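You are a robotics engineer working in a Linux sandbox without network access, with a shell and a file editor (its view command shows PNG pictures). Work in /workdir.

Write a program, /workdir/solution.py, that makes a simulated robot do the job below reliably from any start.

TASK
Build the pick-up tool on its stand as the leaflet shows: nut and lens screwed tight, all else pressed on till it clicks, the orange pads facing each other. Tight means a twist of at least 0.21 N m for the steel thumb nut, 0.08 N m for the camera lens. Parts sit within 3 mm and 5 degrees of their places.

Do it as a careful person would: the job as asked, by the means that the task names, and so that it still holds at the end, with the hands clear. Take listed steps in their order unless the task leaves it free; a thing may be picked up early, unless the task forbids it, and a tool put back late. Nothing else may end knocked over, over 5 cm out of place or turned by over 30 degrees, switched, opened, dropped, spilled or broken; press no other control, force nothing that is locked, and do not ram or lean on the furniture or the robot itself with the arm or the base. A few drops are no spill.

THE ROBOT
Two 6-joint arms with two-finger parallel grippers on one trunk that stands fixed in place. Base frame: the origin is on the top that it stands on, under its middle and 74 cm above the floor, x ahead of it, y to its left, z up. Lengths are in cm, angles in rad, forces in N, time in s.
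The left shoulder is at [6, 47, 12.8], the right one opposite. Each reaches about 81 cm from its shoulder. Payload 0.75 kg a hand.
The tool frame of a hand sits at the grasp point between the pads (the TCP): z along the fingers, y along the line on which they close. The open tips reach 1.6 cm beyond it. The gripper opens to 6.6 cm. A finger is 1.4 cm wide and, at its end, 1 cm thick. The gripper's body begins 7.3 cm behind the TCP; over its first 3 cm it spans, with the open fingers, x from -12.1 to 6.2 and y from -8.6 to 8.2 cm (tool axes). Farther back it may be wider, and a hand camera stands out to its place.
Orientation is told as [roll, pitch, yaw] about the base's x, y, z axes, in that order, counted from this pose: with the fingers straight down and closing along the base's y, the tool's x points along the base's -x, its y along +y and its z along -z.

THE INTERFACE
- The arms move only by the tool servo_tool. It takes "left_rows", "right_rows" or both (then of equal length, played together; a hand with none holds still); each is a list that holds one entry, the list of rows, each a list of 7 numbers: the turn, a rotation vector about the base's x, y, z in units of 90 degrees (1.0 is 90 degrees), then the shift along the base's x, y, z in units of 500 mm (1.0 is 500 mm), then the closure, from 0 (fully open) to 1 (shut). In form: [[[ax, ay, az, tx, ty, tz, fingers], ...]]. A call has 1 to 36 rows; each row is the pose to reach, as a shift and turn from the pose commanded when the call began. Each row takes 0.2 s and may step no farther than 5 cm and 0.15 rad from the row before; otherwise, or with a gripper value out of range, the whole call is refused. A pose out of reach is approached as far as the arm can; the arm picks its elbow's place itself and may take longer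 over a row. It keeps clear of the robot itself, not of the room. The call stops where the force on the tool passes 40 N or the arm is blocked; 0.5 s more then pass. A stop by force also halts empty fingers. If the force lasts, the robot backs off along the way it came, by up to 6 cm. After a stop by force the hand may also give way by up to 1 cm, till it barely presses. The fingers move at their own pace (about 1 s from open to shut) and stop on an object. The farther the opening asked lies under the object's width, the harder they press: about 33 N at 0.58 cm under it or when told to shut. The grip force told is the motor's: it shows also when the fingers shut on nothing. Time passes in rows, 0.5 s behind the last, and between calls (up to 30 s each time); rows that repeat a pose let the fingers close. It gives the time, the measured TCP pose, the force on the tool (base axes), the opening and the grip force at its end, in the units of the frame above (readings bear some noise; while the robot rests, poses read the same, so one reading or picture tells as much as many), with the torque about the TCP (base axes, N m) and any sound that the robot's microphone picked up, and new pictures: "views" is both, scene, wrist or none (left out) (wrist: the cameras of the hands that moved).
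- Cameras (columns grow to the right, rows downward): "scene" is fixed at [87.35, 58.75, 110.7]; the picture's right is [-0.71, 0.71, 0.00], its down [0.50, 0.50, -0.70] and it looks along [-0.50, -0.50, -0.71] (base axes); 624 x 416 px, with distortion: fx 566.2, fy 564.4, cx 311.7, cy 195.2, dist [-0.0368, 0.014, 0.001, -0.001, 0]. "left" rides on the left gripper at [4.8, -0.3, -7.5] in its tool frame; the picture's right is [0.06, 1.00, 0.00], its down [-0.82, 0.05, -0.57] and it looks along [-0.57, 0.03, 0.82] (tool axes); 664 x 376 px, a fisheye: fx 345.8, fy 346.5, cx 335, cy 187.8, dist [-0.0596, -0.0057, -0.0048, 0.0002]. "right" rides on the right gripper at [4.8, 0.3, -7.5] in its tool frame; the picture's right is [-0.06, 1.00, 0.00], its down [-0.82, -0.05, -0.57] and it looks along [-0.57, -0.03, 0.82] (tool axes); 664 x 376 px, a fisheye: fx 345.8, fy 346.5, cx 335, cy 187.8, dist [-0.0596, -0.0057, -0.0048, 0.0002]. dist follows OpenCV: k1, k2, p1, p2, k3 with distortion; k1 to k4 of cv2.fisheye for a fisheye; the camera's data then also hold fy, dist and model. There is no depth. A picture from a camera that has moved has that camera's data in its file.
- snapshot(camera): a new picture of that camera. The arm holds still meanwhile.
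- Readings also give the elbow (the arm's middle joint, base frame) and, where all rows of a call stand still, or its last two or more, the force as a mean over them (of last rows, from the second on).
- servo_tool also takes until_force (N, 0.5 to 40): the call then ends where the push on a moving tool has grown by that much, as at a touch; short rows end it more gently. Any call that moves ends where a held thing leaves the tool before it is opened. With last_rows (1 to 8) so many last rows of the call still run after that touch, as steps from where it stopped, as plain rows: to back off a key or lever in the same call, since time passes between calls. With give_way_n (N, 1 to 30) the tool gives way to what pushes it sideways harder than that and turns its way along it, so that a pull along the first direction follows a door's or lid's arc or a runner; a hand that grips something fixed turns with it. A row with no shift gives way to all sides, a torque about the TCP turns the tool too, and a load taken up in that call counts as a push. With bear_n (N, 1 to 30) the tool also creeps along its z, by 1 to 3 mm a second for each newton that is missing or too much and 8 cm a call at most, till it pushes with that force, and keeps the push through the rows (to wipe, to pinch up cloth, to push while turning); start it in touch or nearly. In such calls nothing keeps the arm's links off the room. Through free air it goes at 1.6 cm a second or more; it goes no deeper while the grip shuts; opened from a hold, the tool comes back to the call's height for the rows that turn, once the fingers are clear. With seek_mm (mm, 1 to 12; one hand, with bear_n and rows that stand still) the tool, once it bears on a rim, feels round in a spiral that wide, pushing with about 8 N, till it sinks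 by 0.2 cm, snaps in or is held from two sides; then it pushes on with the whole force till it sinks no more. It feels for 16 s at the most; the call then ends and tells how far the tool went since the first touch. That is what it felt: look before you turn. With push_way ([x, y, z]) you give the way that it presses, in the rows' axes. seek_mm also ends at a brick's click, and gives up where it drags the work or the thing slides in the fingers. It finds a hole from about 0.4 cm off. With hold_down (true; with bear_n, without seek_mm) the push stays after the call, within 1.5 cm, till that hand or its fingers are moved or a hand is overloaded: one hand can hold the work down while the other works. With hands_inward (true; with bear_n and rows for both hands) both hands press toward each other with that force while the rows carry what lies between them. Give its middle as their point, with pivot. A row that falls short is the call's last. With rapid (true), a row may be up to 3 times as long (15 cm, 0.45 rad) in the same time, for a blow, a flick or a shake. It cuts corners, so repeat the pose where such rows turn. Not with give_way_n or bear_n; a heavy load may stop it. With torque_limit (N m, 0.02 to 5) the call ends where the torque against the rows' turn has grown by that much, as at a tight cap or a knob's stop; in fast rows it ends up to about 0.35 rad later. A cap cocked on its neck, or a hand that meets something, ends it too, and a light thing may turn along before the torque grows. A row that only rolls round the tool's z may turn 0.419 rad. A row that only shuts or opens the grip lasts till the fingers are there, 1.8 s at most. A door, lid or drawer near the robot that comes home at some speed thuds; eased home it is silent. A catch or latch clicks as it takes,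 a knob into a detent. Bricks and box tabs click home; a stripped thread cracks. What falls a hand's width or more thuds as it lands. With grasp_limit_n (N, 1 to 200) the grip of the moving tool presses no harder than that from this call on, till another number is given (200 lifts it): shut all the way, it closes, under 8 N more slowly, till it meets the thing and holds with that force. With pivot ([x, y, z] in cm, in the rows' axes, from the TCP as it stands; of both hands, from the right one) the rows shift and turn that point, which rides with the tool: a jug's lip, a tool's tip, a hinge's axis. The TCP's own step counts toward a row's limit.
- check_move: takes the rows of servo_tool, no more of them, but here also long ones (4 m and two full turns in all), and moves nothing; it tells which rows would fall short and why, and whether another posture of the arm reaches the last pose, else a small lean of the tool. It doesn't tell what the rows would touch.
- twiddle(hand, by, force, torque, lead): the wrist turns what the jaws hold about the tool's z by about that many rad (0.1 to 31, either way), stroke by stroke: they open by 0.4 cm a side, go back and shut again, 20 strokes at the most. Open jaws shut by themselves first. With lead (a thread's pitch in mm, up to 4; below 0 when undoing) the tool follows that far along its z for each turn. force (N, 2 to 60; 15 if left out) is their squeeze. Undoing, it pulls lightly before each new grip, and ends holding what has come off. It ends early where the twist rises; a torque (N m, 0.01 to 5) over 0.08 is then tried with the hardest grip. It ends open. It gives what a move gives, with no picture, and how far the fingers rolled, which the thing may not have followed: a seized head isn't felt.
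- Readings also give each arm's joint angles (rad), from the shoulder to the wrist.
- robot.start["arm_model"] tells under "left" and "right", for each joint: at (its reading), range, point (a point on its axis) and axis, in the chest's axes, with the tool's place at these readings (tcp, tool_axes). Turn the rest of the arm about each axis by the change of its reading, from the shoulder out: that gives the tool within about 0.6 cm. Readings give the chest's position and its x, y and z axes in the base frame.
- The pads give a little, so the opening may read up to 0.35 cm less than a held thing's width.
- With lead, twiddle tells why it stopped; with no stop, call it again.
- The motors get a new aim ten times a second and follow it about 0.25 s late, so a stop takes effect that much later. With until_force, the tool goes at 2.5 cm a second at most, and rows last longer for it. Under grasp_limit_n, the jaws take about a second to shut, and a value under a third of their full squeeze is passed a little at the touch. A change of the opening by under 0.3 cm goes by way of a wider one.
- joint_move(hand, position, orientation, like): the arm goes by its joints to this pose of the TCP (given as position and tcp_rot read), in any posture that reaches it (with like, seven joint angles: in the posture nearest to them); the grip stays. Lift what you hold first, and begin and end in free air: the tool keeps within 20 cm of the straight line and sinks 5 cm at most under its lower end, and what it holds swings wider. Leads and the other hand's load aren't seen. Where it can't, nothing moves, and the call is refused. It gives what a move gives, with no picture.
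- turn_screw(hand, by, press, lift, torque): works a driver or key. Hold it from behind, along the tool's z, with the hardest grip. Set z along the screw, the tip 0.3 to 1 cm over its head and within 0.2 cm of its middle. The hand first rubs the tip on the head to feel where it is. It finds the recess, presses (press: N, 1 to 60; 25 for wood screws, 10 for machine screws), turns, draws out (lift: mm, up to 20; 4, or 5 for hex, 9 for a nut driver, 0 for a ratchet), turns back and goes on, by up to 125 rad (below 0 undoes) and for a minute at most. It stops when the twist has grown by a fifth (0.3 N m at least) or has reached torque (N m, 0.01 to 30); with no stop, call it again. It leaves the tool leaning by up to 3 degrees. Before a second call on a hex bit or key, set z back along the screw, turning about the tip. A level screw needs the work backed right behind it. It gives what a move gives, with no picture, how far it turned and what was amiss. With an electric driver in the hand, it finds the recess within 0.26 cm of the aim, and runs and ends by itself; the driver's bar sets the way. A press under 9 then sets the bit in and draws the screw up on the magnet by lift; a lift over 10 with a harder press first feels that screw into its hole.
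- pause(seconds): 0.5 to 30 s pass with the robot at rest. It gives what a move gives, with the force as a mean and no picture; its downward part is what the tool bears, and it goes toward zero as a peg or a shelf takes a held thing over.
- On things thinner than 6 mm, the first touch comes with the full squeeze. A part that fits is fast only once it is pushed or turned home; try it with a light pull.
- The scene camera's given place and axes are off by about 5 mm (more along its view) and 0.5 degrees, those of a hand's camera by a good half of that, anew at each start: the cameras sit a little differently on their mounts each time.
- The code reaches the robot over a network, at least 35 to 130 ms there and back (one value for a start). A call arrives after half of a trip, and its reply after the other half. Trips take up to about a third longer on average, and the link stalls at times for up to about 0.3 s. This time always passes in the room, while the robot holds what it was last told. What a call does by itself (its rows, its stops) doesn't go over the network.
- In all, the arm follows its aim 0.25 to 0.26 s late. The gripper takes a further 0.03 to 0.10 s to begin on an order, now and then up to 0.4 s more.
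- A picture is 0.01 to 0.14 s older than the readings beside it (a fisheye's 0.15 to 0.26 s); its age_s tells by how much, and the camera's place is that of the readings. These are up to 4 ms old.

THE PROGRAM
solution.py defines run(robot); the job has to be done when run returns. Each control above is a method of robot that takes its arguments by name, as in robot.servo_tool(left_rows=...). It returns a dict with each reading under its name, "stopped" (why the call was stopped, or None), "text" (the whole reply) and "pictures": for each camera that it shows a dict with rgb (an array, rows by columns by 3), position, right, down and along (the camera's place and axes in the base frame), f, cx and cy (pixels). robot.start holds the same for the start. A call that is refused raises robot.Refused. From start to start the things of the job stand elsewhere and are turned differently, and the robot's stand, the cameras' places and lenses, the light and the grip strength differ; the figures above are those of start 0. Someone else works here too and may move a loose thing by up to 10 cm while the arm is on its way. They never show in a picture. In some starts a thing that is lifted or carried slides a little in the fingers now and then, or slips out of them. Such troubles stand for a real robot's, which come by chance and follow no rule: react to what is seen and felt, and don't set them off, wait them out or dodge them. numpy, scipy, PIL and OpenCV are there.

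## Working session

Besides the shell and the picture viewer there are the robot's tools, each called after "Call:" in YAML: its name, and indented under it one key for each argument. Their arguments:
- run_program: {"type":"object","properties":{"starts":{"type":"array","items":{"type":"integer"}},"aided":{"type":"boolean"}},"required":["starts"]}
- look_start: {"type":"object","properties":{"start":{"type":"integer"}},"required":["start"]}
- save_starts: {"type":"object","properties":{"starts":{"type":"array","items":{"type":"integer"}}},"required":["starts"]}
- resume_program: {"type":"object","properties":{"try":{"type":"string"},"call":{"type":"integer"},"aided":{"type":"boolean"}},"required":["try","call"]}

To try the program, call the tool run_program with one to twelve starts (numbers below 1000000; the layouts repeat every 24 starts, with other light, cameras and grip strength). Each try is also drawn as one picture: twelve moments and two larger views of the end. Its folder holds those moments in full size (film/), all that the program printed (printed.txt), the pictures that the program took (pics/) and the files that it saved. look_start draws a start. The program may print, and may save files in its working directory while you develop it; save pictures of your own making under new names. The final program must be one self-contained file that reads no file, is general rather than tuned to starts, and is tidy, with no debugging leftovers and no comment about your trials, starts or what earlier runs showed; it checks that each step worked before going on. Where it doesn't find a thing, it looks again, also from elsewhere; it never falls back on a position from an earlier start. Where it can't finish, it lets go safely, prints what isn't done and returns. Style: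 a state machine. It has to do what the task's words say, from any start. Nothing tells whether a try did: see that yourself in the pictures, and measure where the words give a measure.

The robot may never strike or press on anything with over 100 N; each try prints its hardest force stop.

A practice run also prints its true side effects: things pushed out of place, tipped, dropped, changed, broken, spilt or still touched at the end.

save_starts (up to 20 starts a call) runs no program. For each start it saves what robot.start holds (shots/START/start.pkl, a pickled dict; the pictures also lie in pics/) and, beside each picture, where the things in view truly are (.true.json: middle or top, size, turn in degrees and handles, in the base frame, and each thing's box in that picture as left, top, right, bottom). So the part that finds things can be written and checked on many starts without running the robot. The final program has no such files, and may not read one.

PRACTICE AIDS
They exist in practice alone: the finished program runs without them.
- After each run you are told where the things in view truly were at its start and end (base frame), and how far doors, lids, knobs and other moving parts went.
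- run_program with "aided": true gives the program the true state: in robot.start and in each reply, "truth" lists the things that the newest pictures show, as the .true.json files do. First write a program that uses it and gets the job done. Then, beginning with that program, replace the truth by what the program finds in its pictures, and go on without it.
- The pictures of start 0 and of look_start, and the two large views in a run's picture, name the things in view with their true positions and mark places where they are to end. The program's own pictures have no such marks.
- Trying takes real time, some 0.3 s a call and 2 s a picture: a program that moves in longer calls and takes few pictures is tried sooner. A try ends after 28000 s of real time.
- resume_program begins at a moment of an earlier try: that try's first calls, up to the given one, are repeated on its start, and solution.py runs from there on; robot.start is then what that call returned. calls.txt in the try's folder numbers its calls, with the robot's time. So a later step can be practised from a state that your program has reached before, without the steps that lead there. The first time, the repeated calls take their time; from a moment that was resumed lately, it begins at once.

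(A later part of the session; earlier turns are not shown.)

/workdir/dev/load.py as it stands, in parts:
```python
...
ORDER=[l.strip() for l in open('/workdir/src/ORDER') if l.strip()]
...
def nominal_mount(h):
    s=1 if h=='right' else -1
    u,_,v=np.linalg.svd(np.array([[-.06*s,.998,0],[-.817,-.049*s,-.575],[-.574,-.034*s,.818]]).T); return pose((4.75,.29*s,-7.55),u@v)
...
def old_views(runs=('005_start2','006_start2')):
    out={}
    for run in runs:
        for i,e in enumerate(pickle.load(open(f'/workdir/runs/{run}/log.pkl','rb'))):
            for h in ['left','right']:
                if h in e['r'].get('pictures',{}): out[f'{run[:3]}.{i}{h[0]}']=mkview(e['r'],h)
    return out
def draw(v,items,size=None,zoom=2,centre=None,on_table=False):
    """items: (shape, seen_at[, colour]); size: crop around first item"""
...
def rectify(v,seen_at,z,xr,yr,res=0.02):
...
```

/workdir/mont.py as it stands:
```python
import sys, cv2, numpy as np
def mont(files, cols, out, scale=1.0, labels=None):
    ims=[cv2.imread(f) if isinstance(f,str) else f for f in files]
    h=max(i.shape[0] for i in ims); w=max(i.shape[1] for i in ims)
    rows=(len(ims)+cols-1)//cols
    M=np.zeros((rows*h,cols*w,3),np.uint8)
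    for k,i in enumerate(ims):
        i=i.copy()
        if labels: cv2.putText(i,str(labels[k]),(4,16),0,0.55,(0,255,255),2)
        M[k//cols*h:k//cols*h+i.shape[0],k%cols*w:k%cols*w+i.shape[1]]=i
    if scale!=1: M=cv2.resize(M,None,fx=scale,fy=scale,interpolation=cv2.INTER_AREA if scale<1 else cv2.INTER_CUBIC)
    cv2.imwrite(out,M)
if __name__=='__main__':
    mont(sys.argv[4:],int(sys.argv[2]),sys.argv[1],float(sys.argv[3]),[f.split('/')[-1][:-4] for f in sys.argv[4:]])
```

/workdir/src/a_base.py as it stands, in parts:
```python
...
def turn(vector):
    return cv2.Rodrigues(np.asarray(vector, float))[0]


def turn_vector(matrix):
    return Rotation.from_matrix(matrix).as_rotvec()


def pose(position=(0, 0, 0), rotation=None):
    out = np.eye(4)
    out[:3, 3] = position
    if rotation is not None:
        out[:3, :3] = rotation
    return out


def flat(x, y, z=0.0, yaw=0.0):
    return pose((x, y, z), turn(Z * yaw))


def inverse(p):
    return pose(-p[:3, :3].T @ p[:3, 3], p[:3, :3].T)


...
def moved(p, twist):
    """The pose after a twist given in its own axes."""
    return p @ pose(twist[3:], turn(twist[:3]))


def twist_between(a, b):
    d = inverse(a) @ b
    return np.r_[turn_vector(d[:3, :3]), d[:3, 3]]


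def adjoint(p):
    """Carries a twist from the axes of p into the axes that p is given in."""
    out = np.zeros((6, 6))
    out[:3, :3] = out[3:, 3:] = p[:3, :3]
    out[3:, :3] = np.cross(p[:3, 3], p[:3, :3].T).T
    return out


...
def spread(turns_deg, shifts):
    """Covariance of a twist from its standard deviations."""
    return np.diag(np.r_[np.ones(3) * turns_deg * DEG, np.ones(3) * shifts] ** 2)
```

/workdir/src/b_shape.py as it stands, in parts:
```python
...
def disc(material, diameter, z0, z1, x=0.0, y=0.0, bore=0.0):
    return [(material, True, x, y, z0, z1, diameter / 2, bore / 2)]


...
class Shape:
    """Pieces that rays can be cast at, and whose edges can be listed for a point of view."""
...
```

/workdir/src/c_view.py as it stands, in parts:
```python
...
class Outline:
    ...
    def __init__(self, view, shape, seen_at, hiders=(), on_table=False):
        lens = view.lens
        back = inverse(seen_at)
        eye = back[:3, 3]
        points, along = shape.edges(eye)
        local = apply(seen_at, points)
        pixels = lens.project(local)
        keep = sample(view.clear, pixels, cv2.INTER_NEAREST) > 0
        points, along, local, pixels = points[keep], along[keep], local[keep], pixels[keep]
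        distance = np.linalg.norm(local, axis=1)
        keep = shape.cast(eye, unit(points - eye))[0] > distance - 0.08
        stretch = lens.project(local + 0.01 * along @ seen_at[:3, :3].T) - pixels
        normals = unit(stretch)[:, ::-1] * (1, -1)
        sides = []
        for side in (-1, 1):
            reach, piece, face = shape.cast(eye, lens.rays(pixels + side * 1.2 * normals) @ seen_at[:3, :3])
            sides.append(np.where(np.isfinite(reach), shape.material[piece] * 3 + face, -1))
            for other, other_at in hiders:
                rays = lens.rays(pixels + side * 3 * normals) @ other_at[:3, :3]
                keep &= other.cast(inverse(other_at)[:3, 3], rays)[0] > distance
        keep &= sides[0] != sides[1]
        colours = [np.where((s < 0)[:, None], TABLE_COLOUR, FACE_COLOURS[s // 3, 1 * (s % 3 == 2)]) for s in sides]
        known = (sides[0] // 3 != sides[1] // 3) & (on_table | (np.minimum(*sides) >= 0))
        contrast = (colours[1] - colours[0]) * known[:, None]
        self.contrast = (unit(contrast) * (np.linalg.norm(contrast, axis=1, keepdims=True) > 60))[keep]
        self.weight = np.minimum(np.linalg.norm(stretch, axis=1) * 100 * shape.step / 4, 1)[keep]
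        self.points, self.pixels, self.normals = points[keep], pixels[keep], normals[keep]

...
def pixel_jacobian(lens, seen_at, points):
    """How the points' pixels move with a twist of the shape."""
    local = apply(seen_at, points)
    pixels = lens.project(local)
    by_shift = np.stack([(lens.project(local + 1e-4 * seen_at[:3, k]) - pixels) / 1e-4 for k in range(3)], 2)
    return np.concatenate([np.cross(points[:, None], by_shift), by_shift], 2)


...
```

View /workdir/v/a.png

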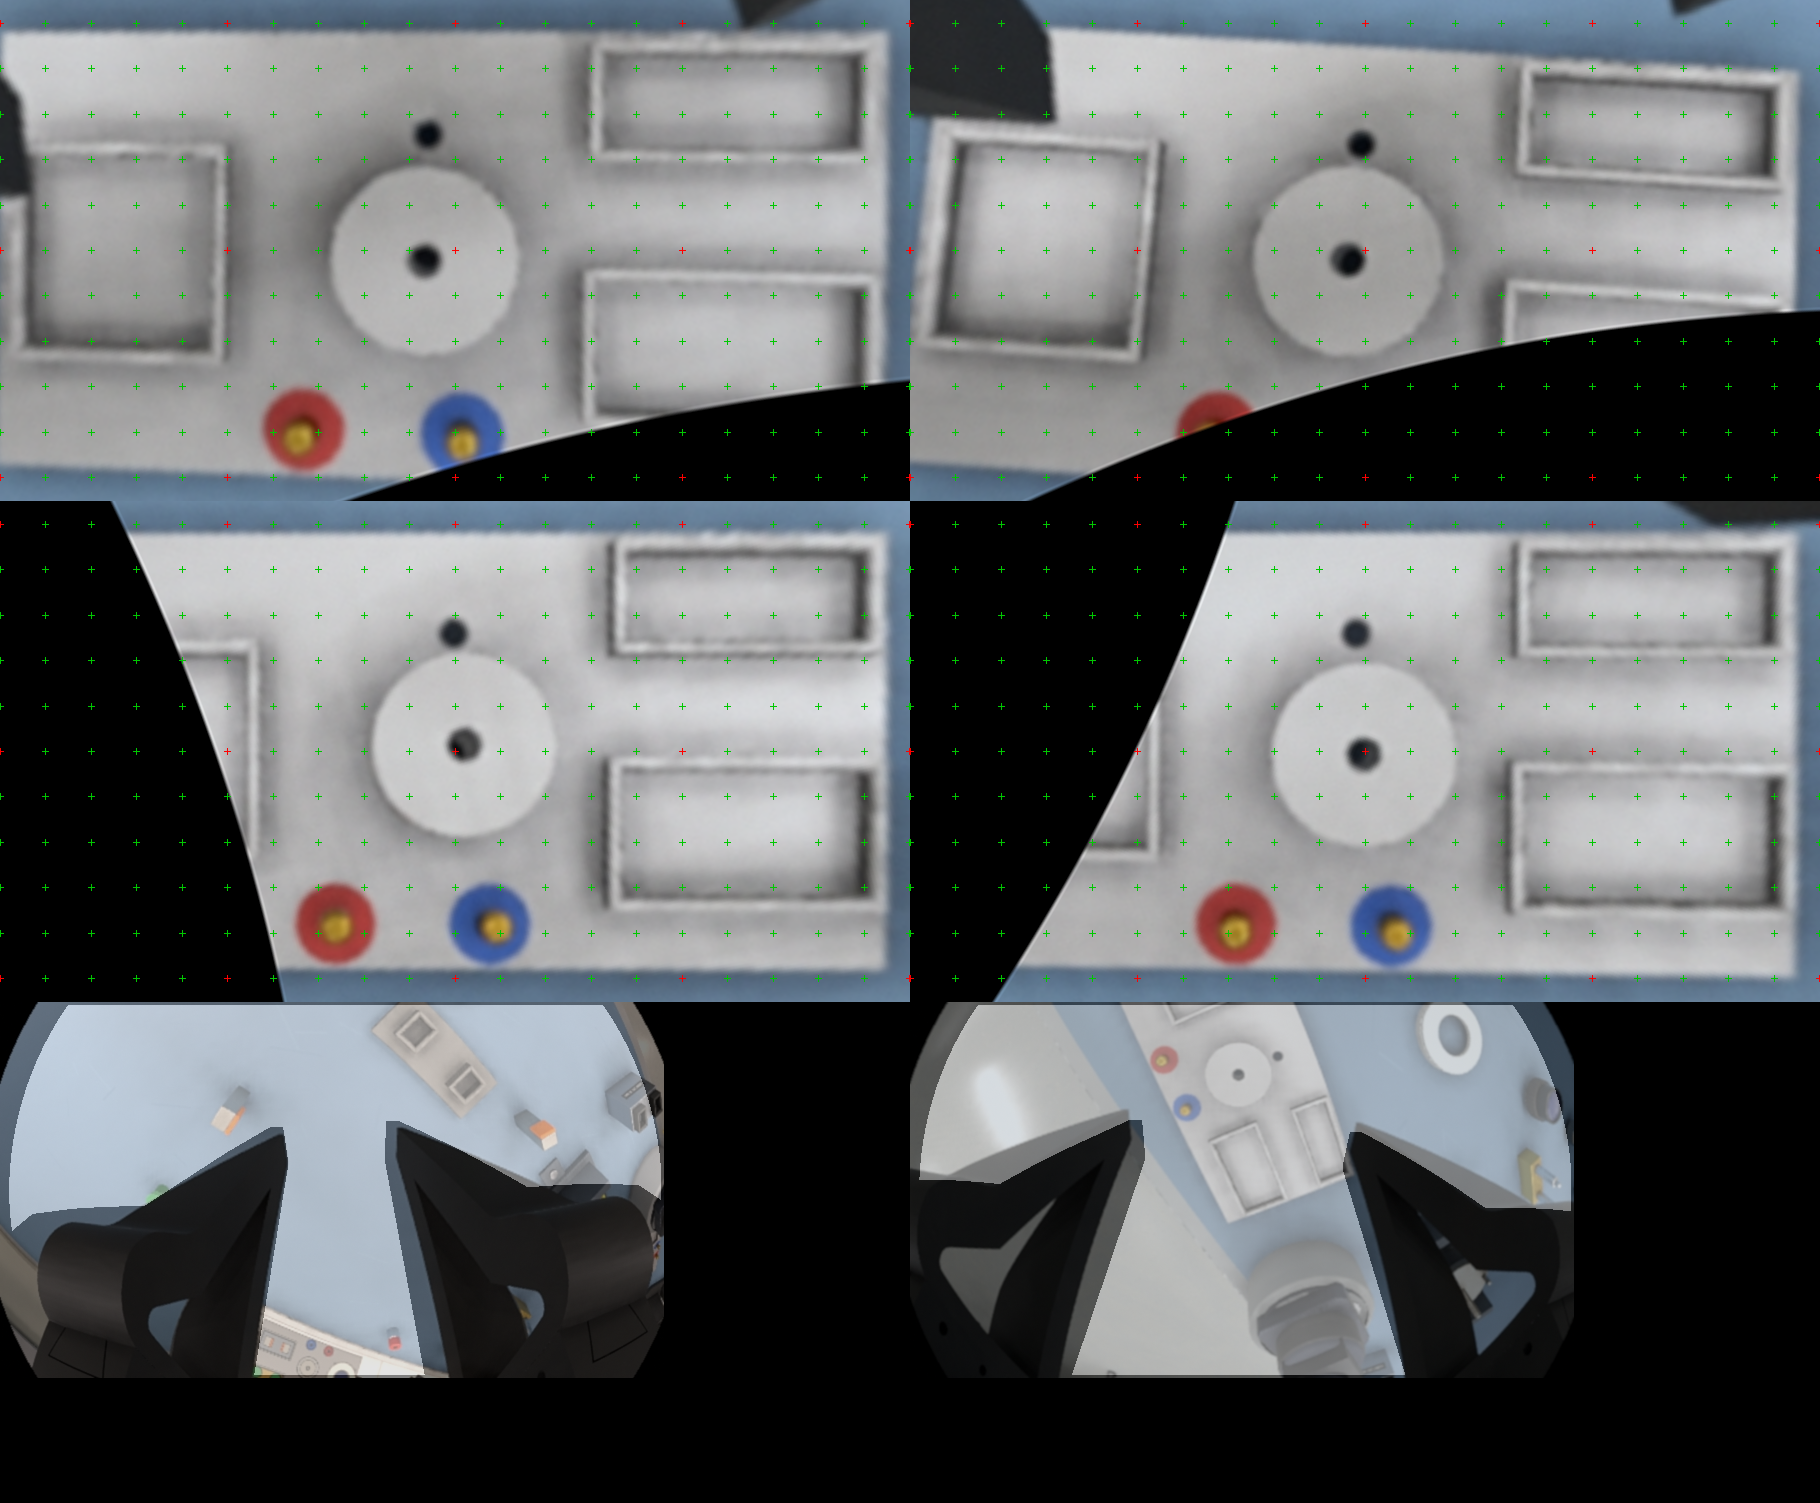

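```bash
cd /workdir; cat > dev/dims.py <<'E'
from load import *
from scipy.spatial import cKDTree
def piece_table(sh): return np.c_[sh.x,sh.y,sh.z0,sh.z1,sh.a,sh.b]
def point_derivs(sh,pts):
    """piece index and d point / d piece params (n,3,6)"""
    n=len(pts); best=np.full(n,9.); idx=np.zeros(n,int); D=np.zeros((n,3,6))
    for i in range(len(sh.pieces)):
        dx=pts[:,0]-sh.x[i]; dy=pts[:,1]-sh.y[i]; u=(pts[:,2]-sh.z0[i])/(sh.z1[i]-sh.z0[i]); inz=(u>-1e-6)&(u<1+1e-6); onz=(abs(u)<1e-6)|(abs(u-1)<1e-6)
        d=np.zeros((n,3,6)); d[:,0,0]=1; d[:,1,1]=1; d[:,2,2]=1-u; d[:,2,3]=u
        if sh.round[i]:
            r=np.hypot(dx,dy)+1e-9; oa=abs(r-sh.a[i])<1e-6; ob=(abs(r-sh.b[i])<1e-6)
            ok=inz&(oa|ob&onz)
            d[:,0,4]=dx/r*oa; d[:,1,4]=dy/r*oa; d[:,0,5]=dx/r*ob; d[:,1,5]=dy/r*ob
        else:
            ux=dx/sh.a[i]; uy=dy/sh.b[i]
            ok=inz&(abs(ux)<1+1e-6)&(abs(uy)<1+1e-6)&((abs(abs(ux)-1)<1e-6)*1+(abs(abs(uy)-1)<1e-6)+onz>=2)
            d[:,0,4]=ux; d[:,1,5]=uy
        idx[ok]=i; D[ok]=d[ok]
    return idx,D
def calibrate(model,par,obs,iters=5,step=0.2,verbose=True):
    """par: name->(value,sigma); obs: list of dict(v,guess,doubt,start,search,hiders,on_table)"""
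    names=[k for k in par if par[k][1]>0]; val={k:par[k][0] for k in par}
    for it in range(iters):
        sh=Shape(model(val),step); T0=piece_table(sh)
        dT=np.stack([(piece_table(Shape(model({**val,k:val[k]+1e-3}),5))-T0)/1e-3 for k in names],2)
        H=np.diag([1/par[k][1]**2 for k in names]); b=H@np.array([par[k][0]-val[k] for k in names]); keep=[]
        for o in obs:
            f=Fit(o['v'],sh,o['guess'],o['doubt'],o.get('search',0) if o.get('start') is None else 0,o.get('hiders',()),o.get('on_table',True),o.get('start'))
            o['fit']=f; o['start']=f.seen_at
            if f.support<o.get('min',0.3): continue
            ol=f.outline; J=np.einsum('nk,nkj->nj',ol.normals,pixel_jacobian(o['v'].lens,f.seen_at,ol.points))
            idx,D=point_derivs(sh,ol.points); K=np.einsum('nk,nkp,npq->nq',J[:,3:],D,dT[idx])
            w=f.weight/f.NOISE**2; A=(J.T*w)@J+f.prior; B=(J.T*w)@K; bj=(J.T*w)@f.residual+f.prior@twist_between(f.seen_at,f.guess)
            H+=(K.T*w)@K-B.T@np.linalg.solve(A,B); b+=(K.T*w)@f.residual-B.T@np.linalg.solve(A,bj); keep.append((o,A,B))
        d=np.linalg.solve(H,b)*1.2
        for o,A,B in keep: o['start']=moved(o['start'],-np.linalg.solve(A,B@d))
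        for k,x in zip(names,d): val[k]+=x
    sd=np.sqrt(np.diag(np.linalg.inv(H)))
    if verbose:
        print(' '.join(f'{k}={val[k]:.3f}({s*1000:.0f})' for k,s in zip(names,sd)))
        print('support',np.array([o['fit'].support for o in obs]))
    return val,Shape(model(val),step)
def hand_doubt(v,g,rot=3,sh=.6):
    A=adjoint(inverse(g)@inverse(nominal_mount(v.h))); return A@spread(rot,sh)@A.T
def plate(p):
    t=p['t']; z=t+p['rh']; w=p['w']
    return (box('alu',p['L'],p['W'],0,t)+disc('alu',p['boss'],t,p['H'])+disc('hole',p['hole'],p['H'],p['H']+.01)+disc('hole',p['ph'],t,t+.01,0,p['py'])
      +disc('red',p['ring'],t,t+.02,p['rx'],p['ny'])+disc('blue',p['ring'],t,t+.02,p['bx'],p['ny'])
      +disc('brass',p['nd'],t,t+p['nh'],p['rx'],p['ny'])+disc('brass',p['nd'],t,t+p['nh'],p['bx'],p['ny'])
      +rim('alu',p['cs'],p['cs'],w,t,z,p['cx'],0)+rim('alu',p['gl'],p['gw'],w,t,z,p['gx'],p['gy'])+rim('alu',p['vl'],p['vw'],w,t,z,p['vx'],p['vy']))
PLATE=dict(L=(19,0),W=(9.6,0),t=(.6,.2),rh=(.6,.2),w=(.3,.1),boss=(3.6,.3),H=(2.4,0),hole=(.7,.1),ph=(.6,.1),py=(2.6,.1),ring=(1.8,.1),rx=(-2.6,.1),bx=(.8,.1),ny=(-3.8,.1),nd=(.6,.1),nh=(.8,.3),cs=(4.65,.2),cx=(-6.7,.2),gl=(5.85,.2),gw=(3.25,.2),gx=(6.3,.2),gy=(-1.8,.2),vl=(5.65,.2),vw=(2.45,.2),vx=(6.3,.2),vy=(3.3,.2))
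E
cat > dev/t1.py <<'E'
from dims import *
V=old_views()
P=flat(4.2,18.1,0,-98*DEG)
N=[f'005.{i}l' for i in range(2,10)]+[f'006.{i}l' for i in range(35,45)]
obs=[]
for n in N:
    v=V[n]; g=inverse(v.cam)@P; obs.append(dict(v=v,guess=g,doubt=hand_doubt(v,g),search=36,n=n))
val,sh=calibrate(plate,PLATE,obs,8)
for o in obs:
    v=o['v']; T=P@inverse(o['start'])@inverse(nominal_mount('left')); print(o['n'],twist_between(v.read,T)*[57.3,57.3,57.3,1,1,1],(T-v.read)[:3,3],turn_vector(T[:3,:3]@v.read[:3,:3].T)*57.3,np.array(v.r['left_joint angles'])[[0,1,3,4,5,6]])
mont([draw(o['v'],[(sh,o['start'])],(620,420)) for o in obs[1::3]],3,'/workdir/v/a.png')
E
cd dev; python3 t1.py
```

```text
t=0.793(22) rh=0.606(7) w=0.311(4) boss=3.784(12) hole=0.659(12) ph=0.593(16) py=2.595(12) ring=1.754(6) rx=-2.605(7) bx=0.798(7) ny=-3.798(4) nd=0.600(8) nh=0.890(26) cs=4.699(8) cx=-6.611(5) gl=5.924(12) gw=3.317(11) gx=6.221(8) gy=-1.802(6) vl=5.715(11) vw=2.507(7) vx=6.219(7) vy=3.308(6)
support [0.79 0.81 0.75 0.82 0.84 0.8  0.8  0.81 0.73 0.78 0.68 0.8  0.82 0.79 0.81 0.76 0.81 0.83]
005.2l [ 1.73 -1.29 -5.28  0.04 -0.53  0.05] [-0.04 -0.53 -0.05] [-1.77 -1.28  5.27] [ 1.53 -0.2   2.07 -0.01  1.26  1.54]
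005.3l [ 1.52 -0.94 -5.02  0.09 -0.62  0.07] [-0.08 -0.62 -0.07] [-1.57 -0.92  5.01] [ 1.54 -0.11  2.2  -0.01  1.05  1.55]
005.4l [ 1.04 -0.98 -5.2  -0.36 -0.31  0.28] [ 0.24 -0.3  -0.39] [ 0.77 -1.08  5.23] [ 1.28 -0.15  2.03  0.33  1.39  1.21]
005.5l [ 1.65  0.18 -5.19  0.42 -0.19  0.16] [-0.21 -0.43 -0.1 ] [-0.76 -0.4   5.38] [ 1.55 -0.22  2.19  0.13  1.09  2.19]
005.6l [ 0.5   1.35 -5.17  0.59  0.28  0.13] [-0.41 -0.53 -0.06] [-1.38  0.57  5.16] [ 1.64 -0.32  2.27  0.    1.04  2.98]
005.7l [ 0.66  1.34 -5.12  0.53  0.35  0.08] [-0.46 -0.44 -0.02] [-1.41  0.23  5.14] [ 1.64 -0.27  2.25  0.    1.04  2.98]
005.8l [ 0.9   1.23 -5.26  0.93  0.22  0.15] [-0.43 -0.86 -0.04] [-1.33  0.05  5.31] [ 1.64 -0.51  2.44  0.01  1.09  2.97]
005.9l [ 1.08  1.04 -4.99  0.67  0.33  0.17] [-0.48 -0.59 -0.09] [-1.17 -0.2   5.07] [ 1.64 -0.51  2.44  0.01  1.09  2.97]
006.35l [ 1.44 -2.06 -5.12 -0.01 -0.41  0.17] [-0.01 -0.42 -0.17] [-0.61 -2.03  5.3 ] [ 1.43 -0.15  2.11  0.17  1.21  1.37]
006.36l [ 1.57  0.2  -5.03  0.43 -0.2   0.17] [-0.22 -0.44 -0.11] [-0.72 -0.37  5.21] [ 1.56 -0.18  2.23  0.14  1.01  2.19]
006.37l [ 0.95 -1.68 -4.99 -0.4  -0.73  0.06] [-0.16 -0.82 -0.07] [-1.82 -0.72  4.98] [ 1.71 -0.08  2.22 -0.    1.    1.03]
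006.38l [-0.74 -2.1  -5.12 -1.   -0.18  0.11] [-0.19 -1.   -0.1 ] [-2.04 -0.74  5.15] [ 1.65 -0.24  2.31  0.01  1.07  0.07]
006.39l [-1.13 -2.28 -5.46 -0.95 -0.15  0.07] [-0.16 -0.92 -0.24] [-2.22 -2.1   5.19] [ 1.63 -0.07  1.98  0.02  1.42  0.06]
006.40l [-1.79 -1.61 -5.65 -1.01  0.38  0.02] [-0.33 -1.   -0.21] [-2.9  -1.21  5.27] [ 1.69 -0.07  1.97 -0.08  1.41 -0.55]
006.41l [-2.07 -0.33 -5.1  -0.62  0.92  0.  ] [-0.61 -0.93 -0.02] [-2.03  0.18  5.13] [ 1.76 -0.09  2.14  0.02  1.11 -1.38]
006.42l [-1.04  1.35 -5.12  0.09  0.99  0.05] [-0.69 -0.71 -0.09] [-1.74 -0.35  5.1 ] [ 1.77 -0.1   2.12  0.    1.18 -2.24]
006.43l [-1.68 -0.85 -4.83 -0.82  0.41  0.29] [-0.26 -0.92  0.  ] [-0.5   0.54  5.13] [ 1.46 -0.3   2.3   0.34  0.94 -1.  ]
006.44l [ 1.33 -1.59 -5.17 -0.73 -0.86 -0.05] [-0.43 -0.98  0.34] [-3.08  2.14  4.12] [ 1.88 -0.43  2.44 -0.42  0.88  1.05]
```

View /workdir/v/a.png

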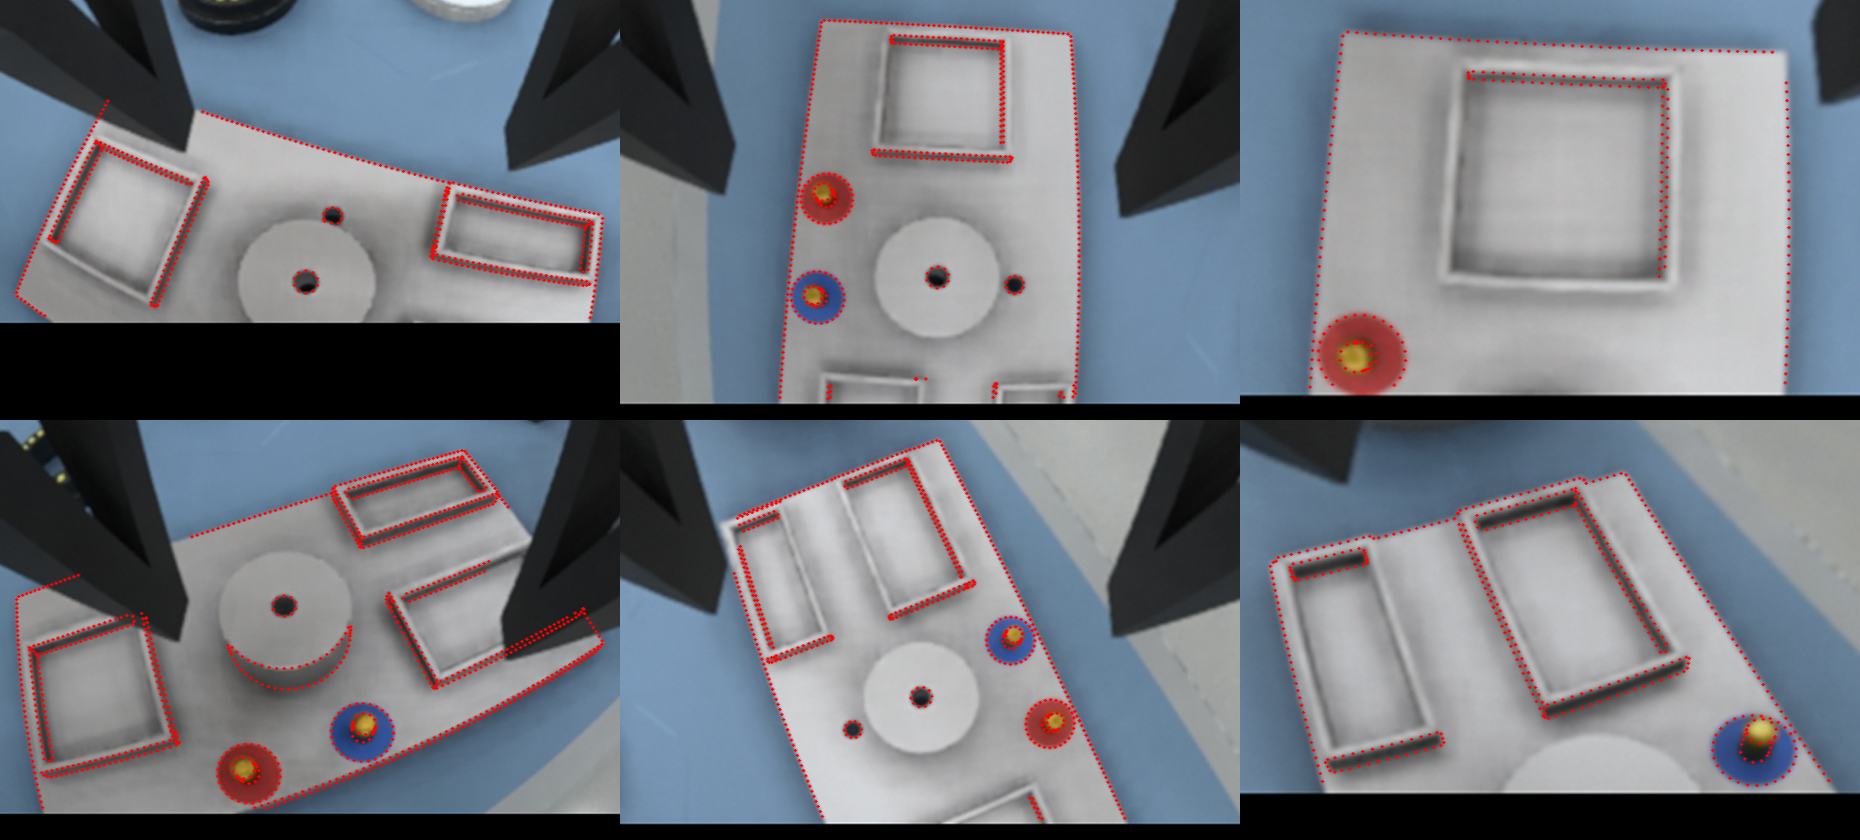

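```bash
cd /workdir; cat > src/d_kin.py <<'E'
# ----------------------------------------------------------------------------------------
# The arm's kinematics (six joints; the left arm's turning joints are mirrored to the right's sense)
# ----------------------------------------------------------------------------------------

UPPER_ARM = np.array([5.95, 0.0, 30.0])
FOREARM = 30.0
HAND = 19.98


def chain(shoulder, q):
    """The tool's pose, and a point on and the direction of each joint's axis."""
    waist = turn(Z * q[0])
    upper = waist @ turn(Y * q[1])
    fore = upper @ turn(Y * q[2])
    rolled = fore @ turn(Z * q[3])
    tool = rolled @ turn(Y * q[4]) @ turn(Z * q[5])
    elbow = shoulder + upper @ UPPER_ARM
    wrist = elbow + fore[:, 2] * FOREARM
    points = np.array([shoulder, shoulder, elbow, wrist, wrist, wrist])
    axes = np.array([Z, waist[:, 1], waist[:, 1], fore[:, 2], rolled[:, 1], tool[:, 2]])
    return pose(wrist + tool[:, 2] * HAND, tool), points, axes


def joints_for(shoulder, tool):
    wrist = tool[:3, 3] - tool[:3, 2] * HAND - shoulder
    upper, slant = np.linalg.norm(UPPER_ARM), np.arctan2(UPPER_ARM[0], UPPER_ARM[2])
    bend = np.arccos(np.clip((wrist @ wrist - upper ** 2 - FOREARM ** 2) / (2 * upper * FOREARM), -1, 1))
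    lift = (np.arctan2(np.hypot(*wrist[:2]), wrist[2]) - slant
            - np.arctan2(FOREARM * np.sin(bend), upper + FOREARM * np.cos(bend)))
    waist = np.arctan2(wrist[1], wrist[0])
    rest = (turn(Z * waist) @ turn(Y * (lift + bend + slant))).T @ tool[:3, :3]
    return np.array([waist, lift, bend + slant, np.arctan2(rest[1, 2], rest[0, 2]),
                     np.arccos(np.clip(rest[2, 2], -1, 1)), np.arctan2(rest[2, 1], -rest[2, 0])])
E
echo d_kin.py >> src/ORDER
sed -i 's/            sides.append(np.where(np.isfinite(reach), shape.material\[piece\] \* 3 + face, -1))/&\n            depths.append(np.minimum(reach, 1e3))/; s/        sides = \[\]/        sides, depths = [], []/; s/        keep &= sides\[0\] != sides\[1\]/        keep \&= (sides[0] != sides[1]) | (np.abs(depths[0] - depths[1]) > 1)/' src/c_view.py
cat > dev/t1.py <<'E'
from dims import *
from scipy.optimize import least_squares
V=old_views()
SH={'left':np.array([6,47,12.8]),'right':np.array([6,-47,12.8])}
P=flat(4.2,18.1,0,-98*DEG)
N=[f'005.{i}l' for i in range(2,10)]+[f'006.{i}l' for i in range(35,45)]
obs=[]
for n in N:
    v=V[n]; g=inverse(v.cam)@P; obs.append(dict(v=v,guess=g,doubt=hand_doubt(v,g),search=36,n=n))
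val,sh=calibrate(plate,PLATE,obs,6)
def cam(x,v): return chain(SH[v.h],joints_for(SH[v.h],v.read)+x[:6])[0]@moved(nominal_mount(v.h),x[6:12])
def res(x,show=False):
    r=[twist_between(cam(x,o['v'])@inverse(nominal_mount('left')),moved(P,[0,0,x[12],x[13],x[14],0])@inverse(o['start'])@inverse(nominal_mount('left'))) for o in obs]
    if show: print(np.array(r)*[57.3,57.3,57.3,1,1,1])
    return np.r_[(np.array(r)/[.004,.004,.002,.05,.05,.05]).ravel(),x[:6]/.05,x[6:9]/.006,x[9:12]/.2,x[12]/.005,x[13:]/.03]
x=least_squares(res,np.zeros(15)).x; print(x[:6]*57.3,x[6:9]*57.3,x[9:12],x[12:]); res(x,1)
pickle.dump(x,open('x_left.pkl','wb'))
ims=[]
for n in ['006.46l','006.47l','006.48l','006.49l','006.50l','006.51l']:
    v=V[n]; ims.append(rectify(v,inverse(cam(x,v))@flat(11.6,-5.6,0,-90*DEG),4.5,(-12,12),(-8,8),0.038))
mont(ims,3,'/workdir/v/a.png')
E
cd dev; python3 t1.py
```

```text
t=0.826(14) rh=0.606(7) w=0.310(4) boss=3.737(6) hole=0.659(12) ph=0.591(16) py=2.597(12) ring=1.754(6) rx=-2.607(6) bx=0.795(6) ny=-3.798(4) nd=0.599(8) nh=0.897(26) cs=4.698(8) cx=-6.610(5) gl=5.924(12) gw=3.315(11) gx=6.217(8) gy=-1.804(6) vl=5.716(11) vw=2.508(6) vx=6.217(7) vy=3.309(5)
support [0.78 0.81 0.76 0.82 0.84 0.8  0.81 0.81 0.75 0.78 0.67 0.79 0.81 0.8  0.81 0.76 0.81 0.83]
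[-1.16  0.13 -0.55  1.   -1.33 -5.97] [-0.31  0.19 -0.  ] [0.1  0.01 0.35] [-0.01 -0.01  0.01]
[[ 0.1  -0.02  0.   -0.01  0.03 -0.01]
 [-0.06  0.07  0.07  0.03  0.01 -0.02]
 [-0.09  0.33  0.08 -0.09  0.06  0.03]
 [-0.03  0.13 -0.11 -0.06  0.02 -0.01]
 [-0.34 -0.04 -0.06 -0.02 -0.06  0.03]
 [-0.22  0.07 -0.05 -0.11 -0.01 -0.04]
 [ 0.12 -0.14 -0.1   0.33 -0.01  0.07]
 [ 0.3  -0.33  0.16  0.07  0.07  0.09]
 [-0.04 -0.35  0.04 -0.03  0.06 -0.  ]
 [-0.03  0.11 -0.   -0.06  0.02 -0.01]
 [-0.03  0.12  0.08  0.   -0.02 -0.02]
 [ 0.03  0.04 -0.02 -0.   -0.03  0.03]
 [-0.04 -0.03 -0.02 -0.03 -0.01 -0.01]
 [ 0.17 -0.17 -0.18 -0.    0.01 -0.  ]
 [-0.01 -0.01  0.03 -0.02 -0.01 -0.06]
 [-0.06 -0.07  0.06  0.01 -0.02 -0.05]
 [ 0.04 -0.04  0.07  0.02 -0.07  0.03]
 [ 0.13  0.21 -0.05 -0.04 -0.04 -0.04]]
```

View /workdir/v/a.png

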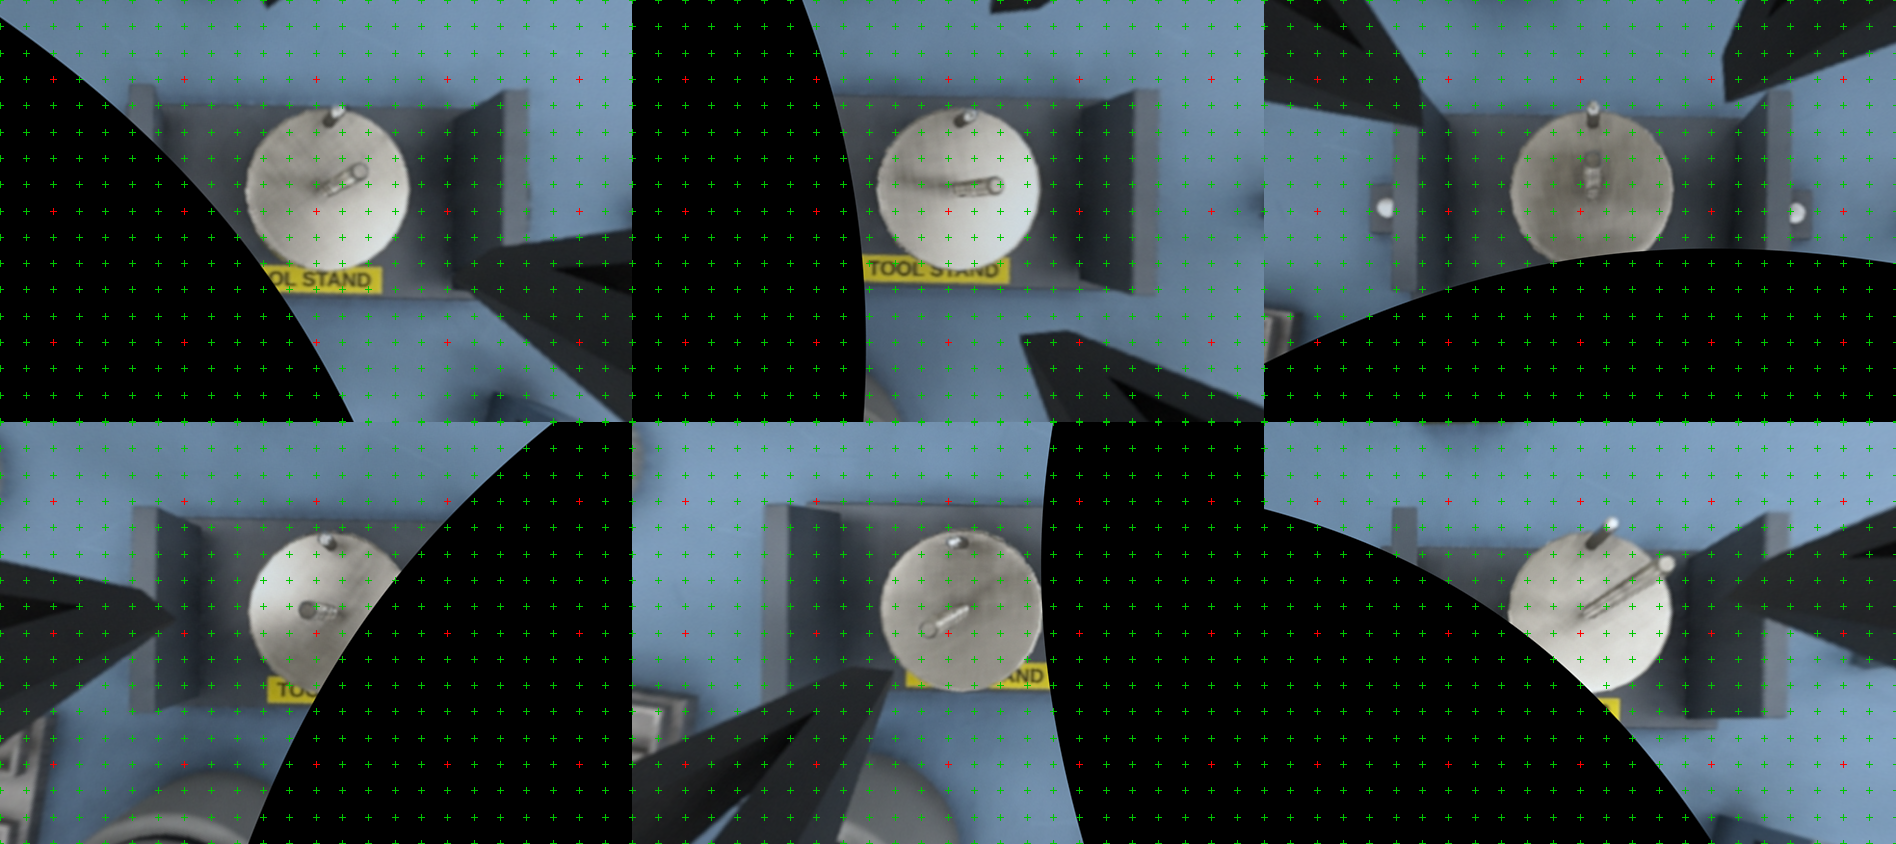

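```bash
cd /workdir
cat >> dev/dims.py <<'E'
def stand(p):
    H=p['H'];t=p['bt']
    o=box('stand',p['bl'],p['bw'],0,t)+disc('stand',p['cd'],t,H-p['dt'])+disc('steel',p['dd'],H-p['dt'],H)+disc('steel',p['sd'],H,H+p['sh'])+disc('steel',p['pd'],H,H+p['ph'],0,2.6)+box('yellow',p['ll'],p['lw'],t,t+.01,0,p['ly'])
    for s in(-1,1): o+=box('stand',p['wt'],p['ww'],t,H,s*p['wx'])+box('stand',p['tl'],p['tw'],0,p['tt'],s*(p['bl']+p['tl'])/2)+disc('steel',p['scd'],p['tt'],p['tt']+.25,s*p['scx'])
    return o
STAND=dict(H=(4.5,.3),bt=(.8,.3),bl=(16,.4),bw=(9,.4),cd=(4.4,.5),dt=(.6,.2),dd=(6.2,.2),sd=(.6,.05),sh=(4,.5),pd=(.5,.05),ph=(1.4,.3),ll=(6.8,.4),lw=(1.3,.2),ly=(-3.7,.3),wt=(1,.1),ww=(7.8,.2),wx=(7.1,.2),tl=(2,.3),tw=(2,.3),tt=(.3,.1),scd=(.9,.2),scx=(9,.3))
def nut(p): return disc('steel',p['cd'],0,p['ch'])+disc('steel',p['d'],p['ch'],p['H'])+disc('hole',p['hole'],p['H'],p['H']+.01)
NUT=dict(cd=(1.8,.3),ch=(.5,.2),d=(2.8,.05),H=(1.92,.03),hole=(.65,.1))
def coupling(p): return disc('steel',p['sd'],0,p['sh'])+disc('blue',p['d'],p['sh'],p['H'])+disc('hole',p['hole'],p['H'],p['H']+.01)
COUPLING=dict(sd=(1.3,.1),sh=(1.3,.3),d=(1.4,.04),H=(2.52,.03),hole=(.6,.1))
def lens(p): return disc('black',p['td'],0,p['th'])+disc('black',p['kd'],p['th'],p['kh'])+disc('black',p['bd'],p['kh'],p['H'])+disc('glass',p['gd'],p['H'],p['H']+.01)
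LENS=dict(td=(2.5,0),th=(.5,.3),kd=(3.9,.04),kh=(1.6,.4),bd=(3.4,.2),H=(3.6,.04),gd=(2.9,.2))
def ringlight(p): return disc('black',p['d'],0,p['h'],bore=p['b'])+disc('black',p['d2'],p['h'],p['H'],bore=p['b'])+disc('yellow',p['lo'],p['H'],p['H']+.01,bore=p['li'])
RING=dict(d=(5.8,.04),h=(1,.3),b=(3.5,.2),d2=(5.2,.3),H=(1.6,.04),lo=(4.8,.2),li=(4.1,.2))
def diffuser(p): return disc('white',p['d'],0,p['h'],bore=5.3)+disc('white',p['d'],p['h'],p['H'],bore=p['b'])
DIFF=dict(d=(5.75,.05),h=(.8,.2),H=(1.12,.03),b=(3.1,.2))
def camera(p):
    o=box('black',4,4,0,p['h'])+disc('steel',p['d'],p['h'],p['H'],bore=p['b'])
    for s in(-1,1): o+=box('yellow',p['ll'],.02,p['l0'],p['l1'],0,2*s)+box('yellow',.02,p['ll'],p['l0'],p['l1'],2*s,0)
    return o
CAMERA=dict(h=(4.5,.3),d=(3.1,.2),H=(5,.04),b=(2.5,.2),ll=(2.8,.3),l0=(1.9,.4),l1=(3.1,.4))
def gbody(p):
    o=box('slate',5.2,2.6,0,p['h'])
    for s in(-1,1): o+=rim('socket',p['sx'],p['sy'],p['w'],p['h'],p['H'],s*p['x'])+box('black',p['ll'],.02,p['l0'],p['l1'],0,1.3*s)
    return o
GBODY=dict(h=(3.2,.3),sx=(1.7,.2),sy=(2.1,.2),w=(.3,.1),H=(4,.04),x=(1.6,.2),ll=(3.8,.3),l0=(1.5,.4),l1=(2.3,.4))
def vacuum(p):
    o=box('brass',5,1.8,0,p['h'])
    for s in(-1,1): o+=disc('steel',p['d'],p['h'],p['sh'],s*p['x'])+disc('steel',p['td'],p['sh'],p['H'],s*p['x'])
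    return o
VACUUM=dict(h=(2,.3),d=(1,.1),sh=(5.4,.3),x=(1.7,.1),td=(.55,.1),H=(6.12,.04))
def finger(p): return box('steel',p['x'],p['y'],0,p['H'])+box('orange',p['t'],p['py'],p['p0'],p['p1'],(p['x']+p['t'])/2)
FINGER=dict(x=(1,.1),y=(1.4,.04),H=(4.4,.04),t=(.3,.1),py=(1.4,.1),p0=(2.9,.3),p1=(4.3,.2))
def cup(p): return disc('green',p['d0'],0,p['h0'])+disc('green',p['d1'],p['h0'],p['h1'])+disc('green',p['d'],p['h1'],p['H'])
CUP=dict(d0=(1.2,.2),h0=(1.1,.3),d1=(1.5,.2),h1=(1.6,.2),d=(1.8,.04),H=(1.92,.03))
def rest(p):
    o=box('steel',9,4,0,p['h'])
    for s in(-1,1): o+=rim('steel',p['sx'],p['sy'],p['w'],p['h'],p['H'],s*p['x'])
    return o
REST=dict(h=(.5,.2),sx=(1.9,.2),sy=(2.1,.2),w=(.3,.1),H=(1.4,.04),x=(2.2,.3))
E
cat > dev/t2.py <<'E'
from dims import *
from scipy.optimize import least_squares
V=old_views()
SH={'left':np.array([6,47,12.8]),'right':np.array([6,-47,12.8])}
xs={'left':pickle.load(open('x_left.pkl','rb'))[:12],'right':np.zeros(12)}
def cam(x,v): return chain(SH[v.h],joints_for(SH[v.h],v.read)+x[:6])[0]@moved(nominal_mount(v.h),x[6:12])
S=flat(12.45,-6.05,0,-90*DEG)
obs=[]
for n in [f'006.{i}l' for i in range(46,53)]+[f'005.{i}l' for i in range(24,30)]+[f'006.{i}r' for i in range(106,113)]:
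    v=V[n]; g=inverse(cam(xs[v.h],v))@S; obs.append(dict(v=v,guess=g,doubt=hand_doubt(v,g,*((.5,.25) if v.h=='left' else (3,.6))),search=8 if v.h=='left' else 36,n=n))
val,sh=calibrate(stand,STAND,obs,10)
def res(x,show=False):
    r=[twist_between(cam(x[:12] if o['v'].h=='right' else xs['left'],o['v'])@inverse(nominal_mount('left')),moved(S,[0,0,x[12],x[13],x[14],0])@inverse(o['start'])@inverse(nominal_mount('left'))) for o in obs]
    if show: print(np.array(r)*[57.3,57.3,57.3,1,1,1])
    return np.r_[(np.array(r)/[.004,.004,.002,.05,.05,.05]).ravel(),x[:6]/.05,x[6:9]/.006,x[9:12]/.2]
x=least_squares(res,np.zeros(15),loss='soft_l1').x; print(x[:6]*57.3,x[6:9]*57.3,x[9:12],x[12:]); res(x,1)
xs['right']=x[:12]; pickle.dump(xs,open('xs.pkl','wb'))
mont([draw(o['v'],[(sh,o['start'])],(620,420)) for o in [obs[k] for k in (2,5,8,14,17,18)]],3,'/workdir/v/a.png')
E
cd dev; python3 t2.py
```

```text
H=4.285(57) bt=0.787(61) bl=16.278(39) bw=9.000(21) cd=4.707(23) dt=0.859(17) dd=6.207(14) sd=0.583(6) sh=3.664(20) pd=0.434(8) ph=1.251(16) ll=7.035(23) lw=1.246(8) ly=-3.589(9) wt=0.944(4) ww=7.945(19) wx=7.190(15) tl=2.019(26) tw=1.756(46) tt=0.361(69) scd=0.916(51) scx=9.032(34)
support [0.65 0.68 0.56 0.59 0.58 0.65 0.64 0.57 0.51 0.57 0.66 0.52 0.47 0.71 0.66 0.59 0.7  0.67 0.73 0.71]
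[-0.48 -0.28  0.15  0.4   1.52  0.65] [ 0.42 -0.02  0.04] [-0.19 -0.19 -0.06] [-0.02  0.02 -0.02]
[[-0.3  -0.1  -0.    0.02 -0.04  0.08]
 [-0.2   0.28 -0.04 -0.03 -0.03 -0.02]
 [ 0.05 -0.09  0.12 -0.02 -0.01  0.03]
 [-0.14  0.3  -0.05 -0.1  -0.05  0.03]
 [-0.33  0.12 -0.16 -0.03 -0.05  0.06]
 [-0.15 -0.24  0.19  0.05 -0.03  0.02]
 [-0.37 -0.19 -0.01 -0.01 -0.03  0.05]
 [-0.2  -0.22 -0.07  0.02  0.03 -0.  ]
 [-0.08 -0.29 -0.1   0.01 -0.    0.01]
 [-0.27  0.23  0.08 -0.02 -0.01 -0.01]
 [-0.03  0.2  -0.03  0.03 -0.06  0.07]
 [ 0.04 -0.29  0.09 -0.02 -0.    0.06]
 [ 0.02 -0.34  0.03  0.    0.01  0.04]
 [-0.07  0.02  0.04 -0.01 -0.01 -0.  ]
 [-0.59  0.05 -0.24  0.02 -0.12 -0.01]
 [ 0.33 -0.27  0.07  0.05  0.09  0.05]
 [-0.16  0.13 -0.07 -0.   -0.05 -0.02]
 [-0.01  0.19 -0.04 -0.03  0.01 -0.  ]
 [ 0.28  0.07  0.05 -0.    0.04 -0.04]
 [ 0.03 -0.16  0.07  0.   -0.01  0.04]]
```

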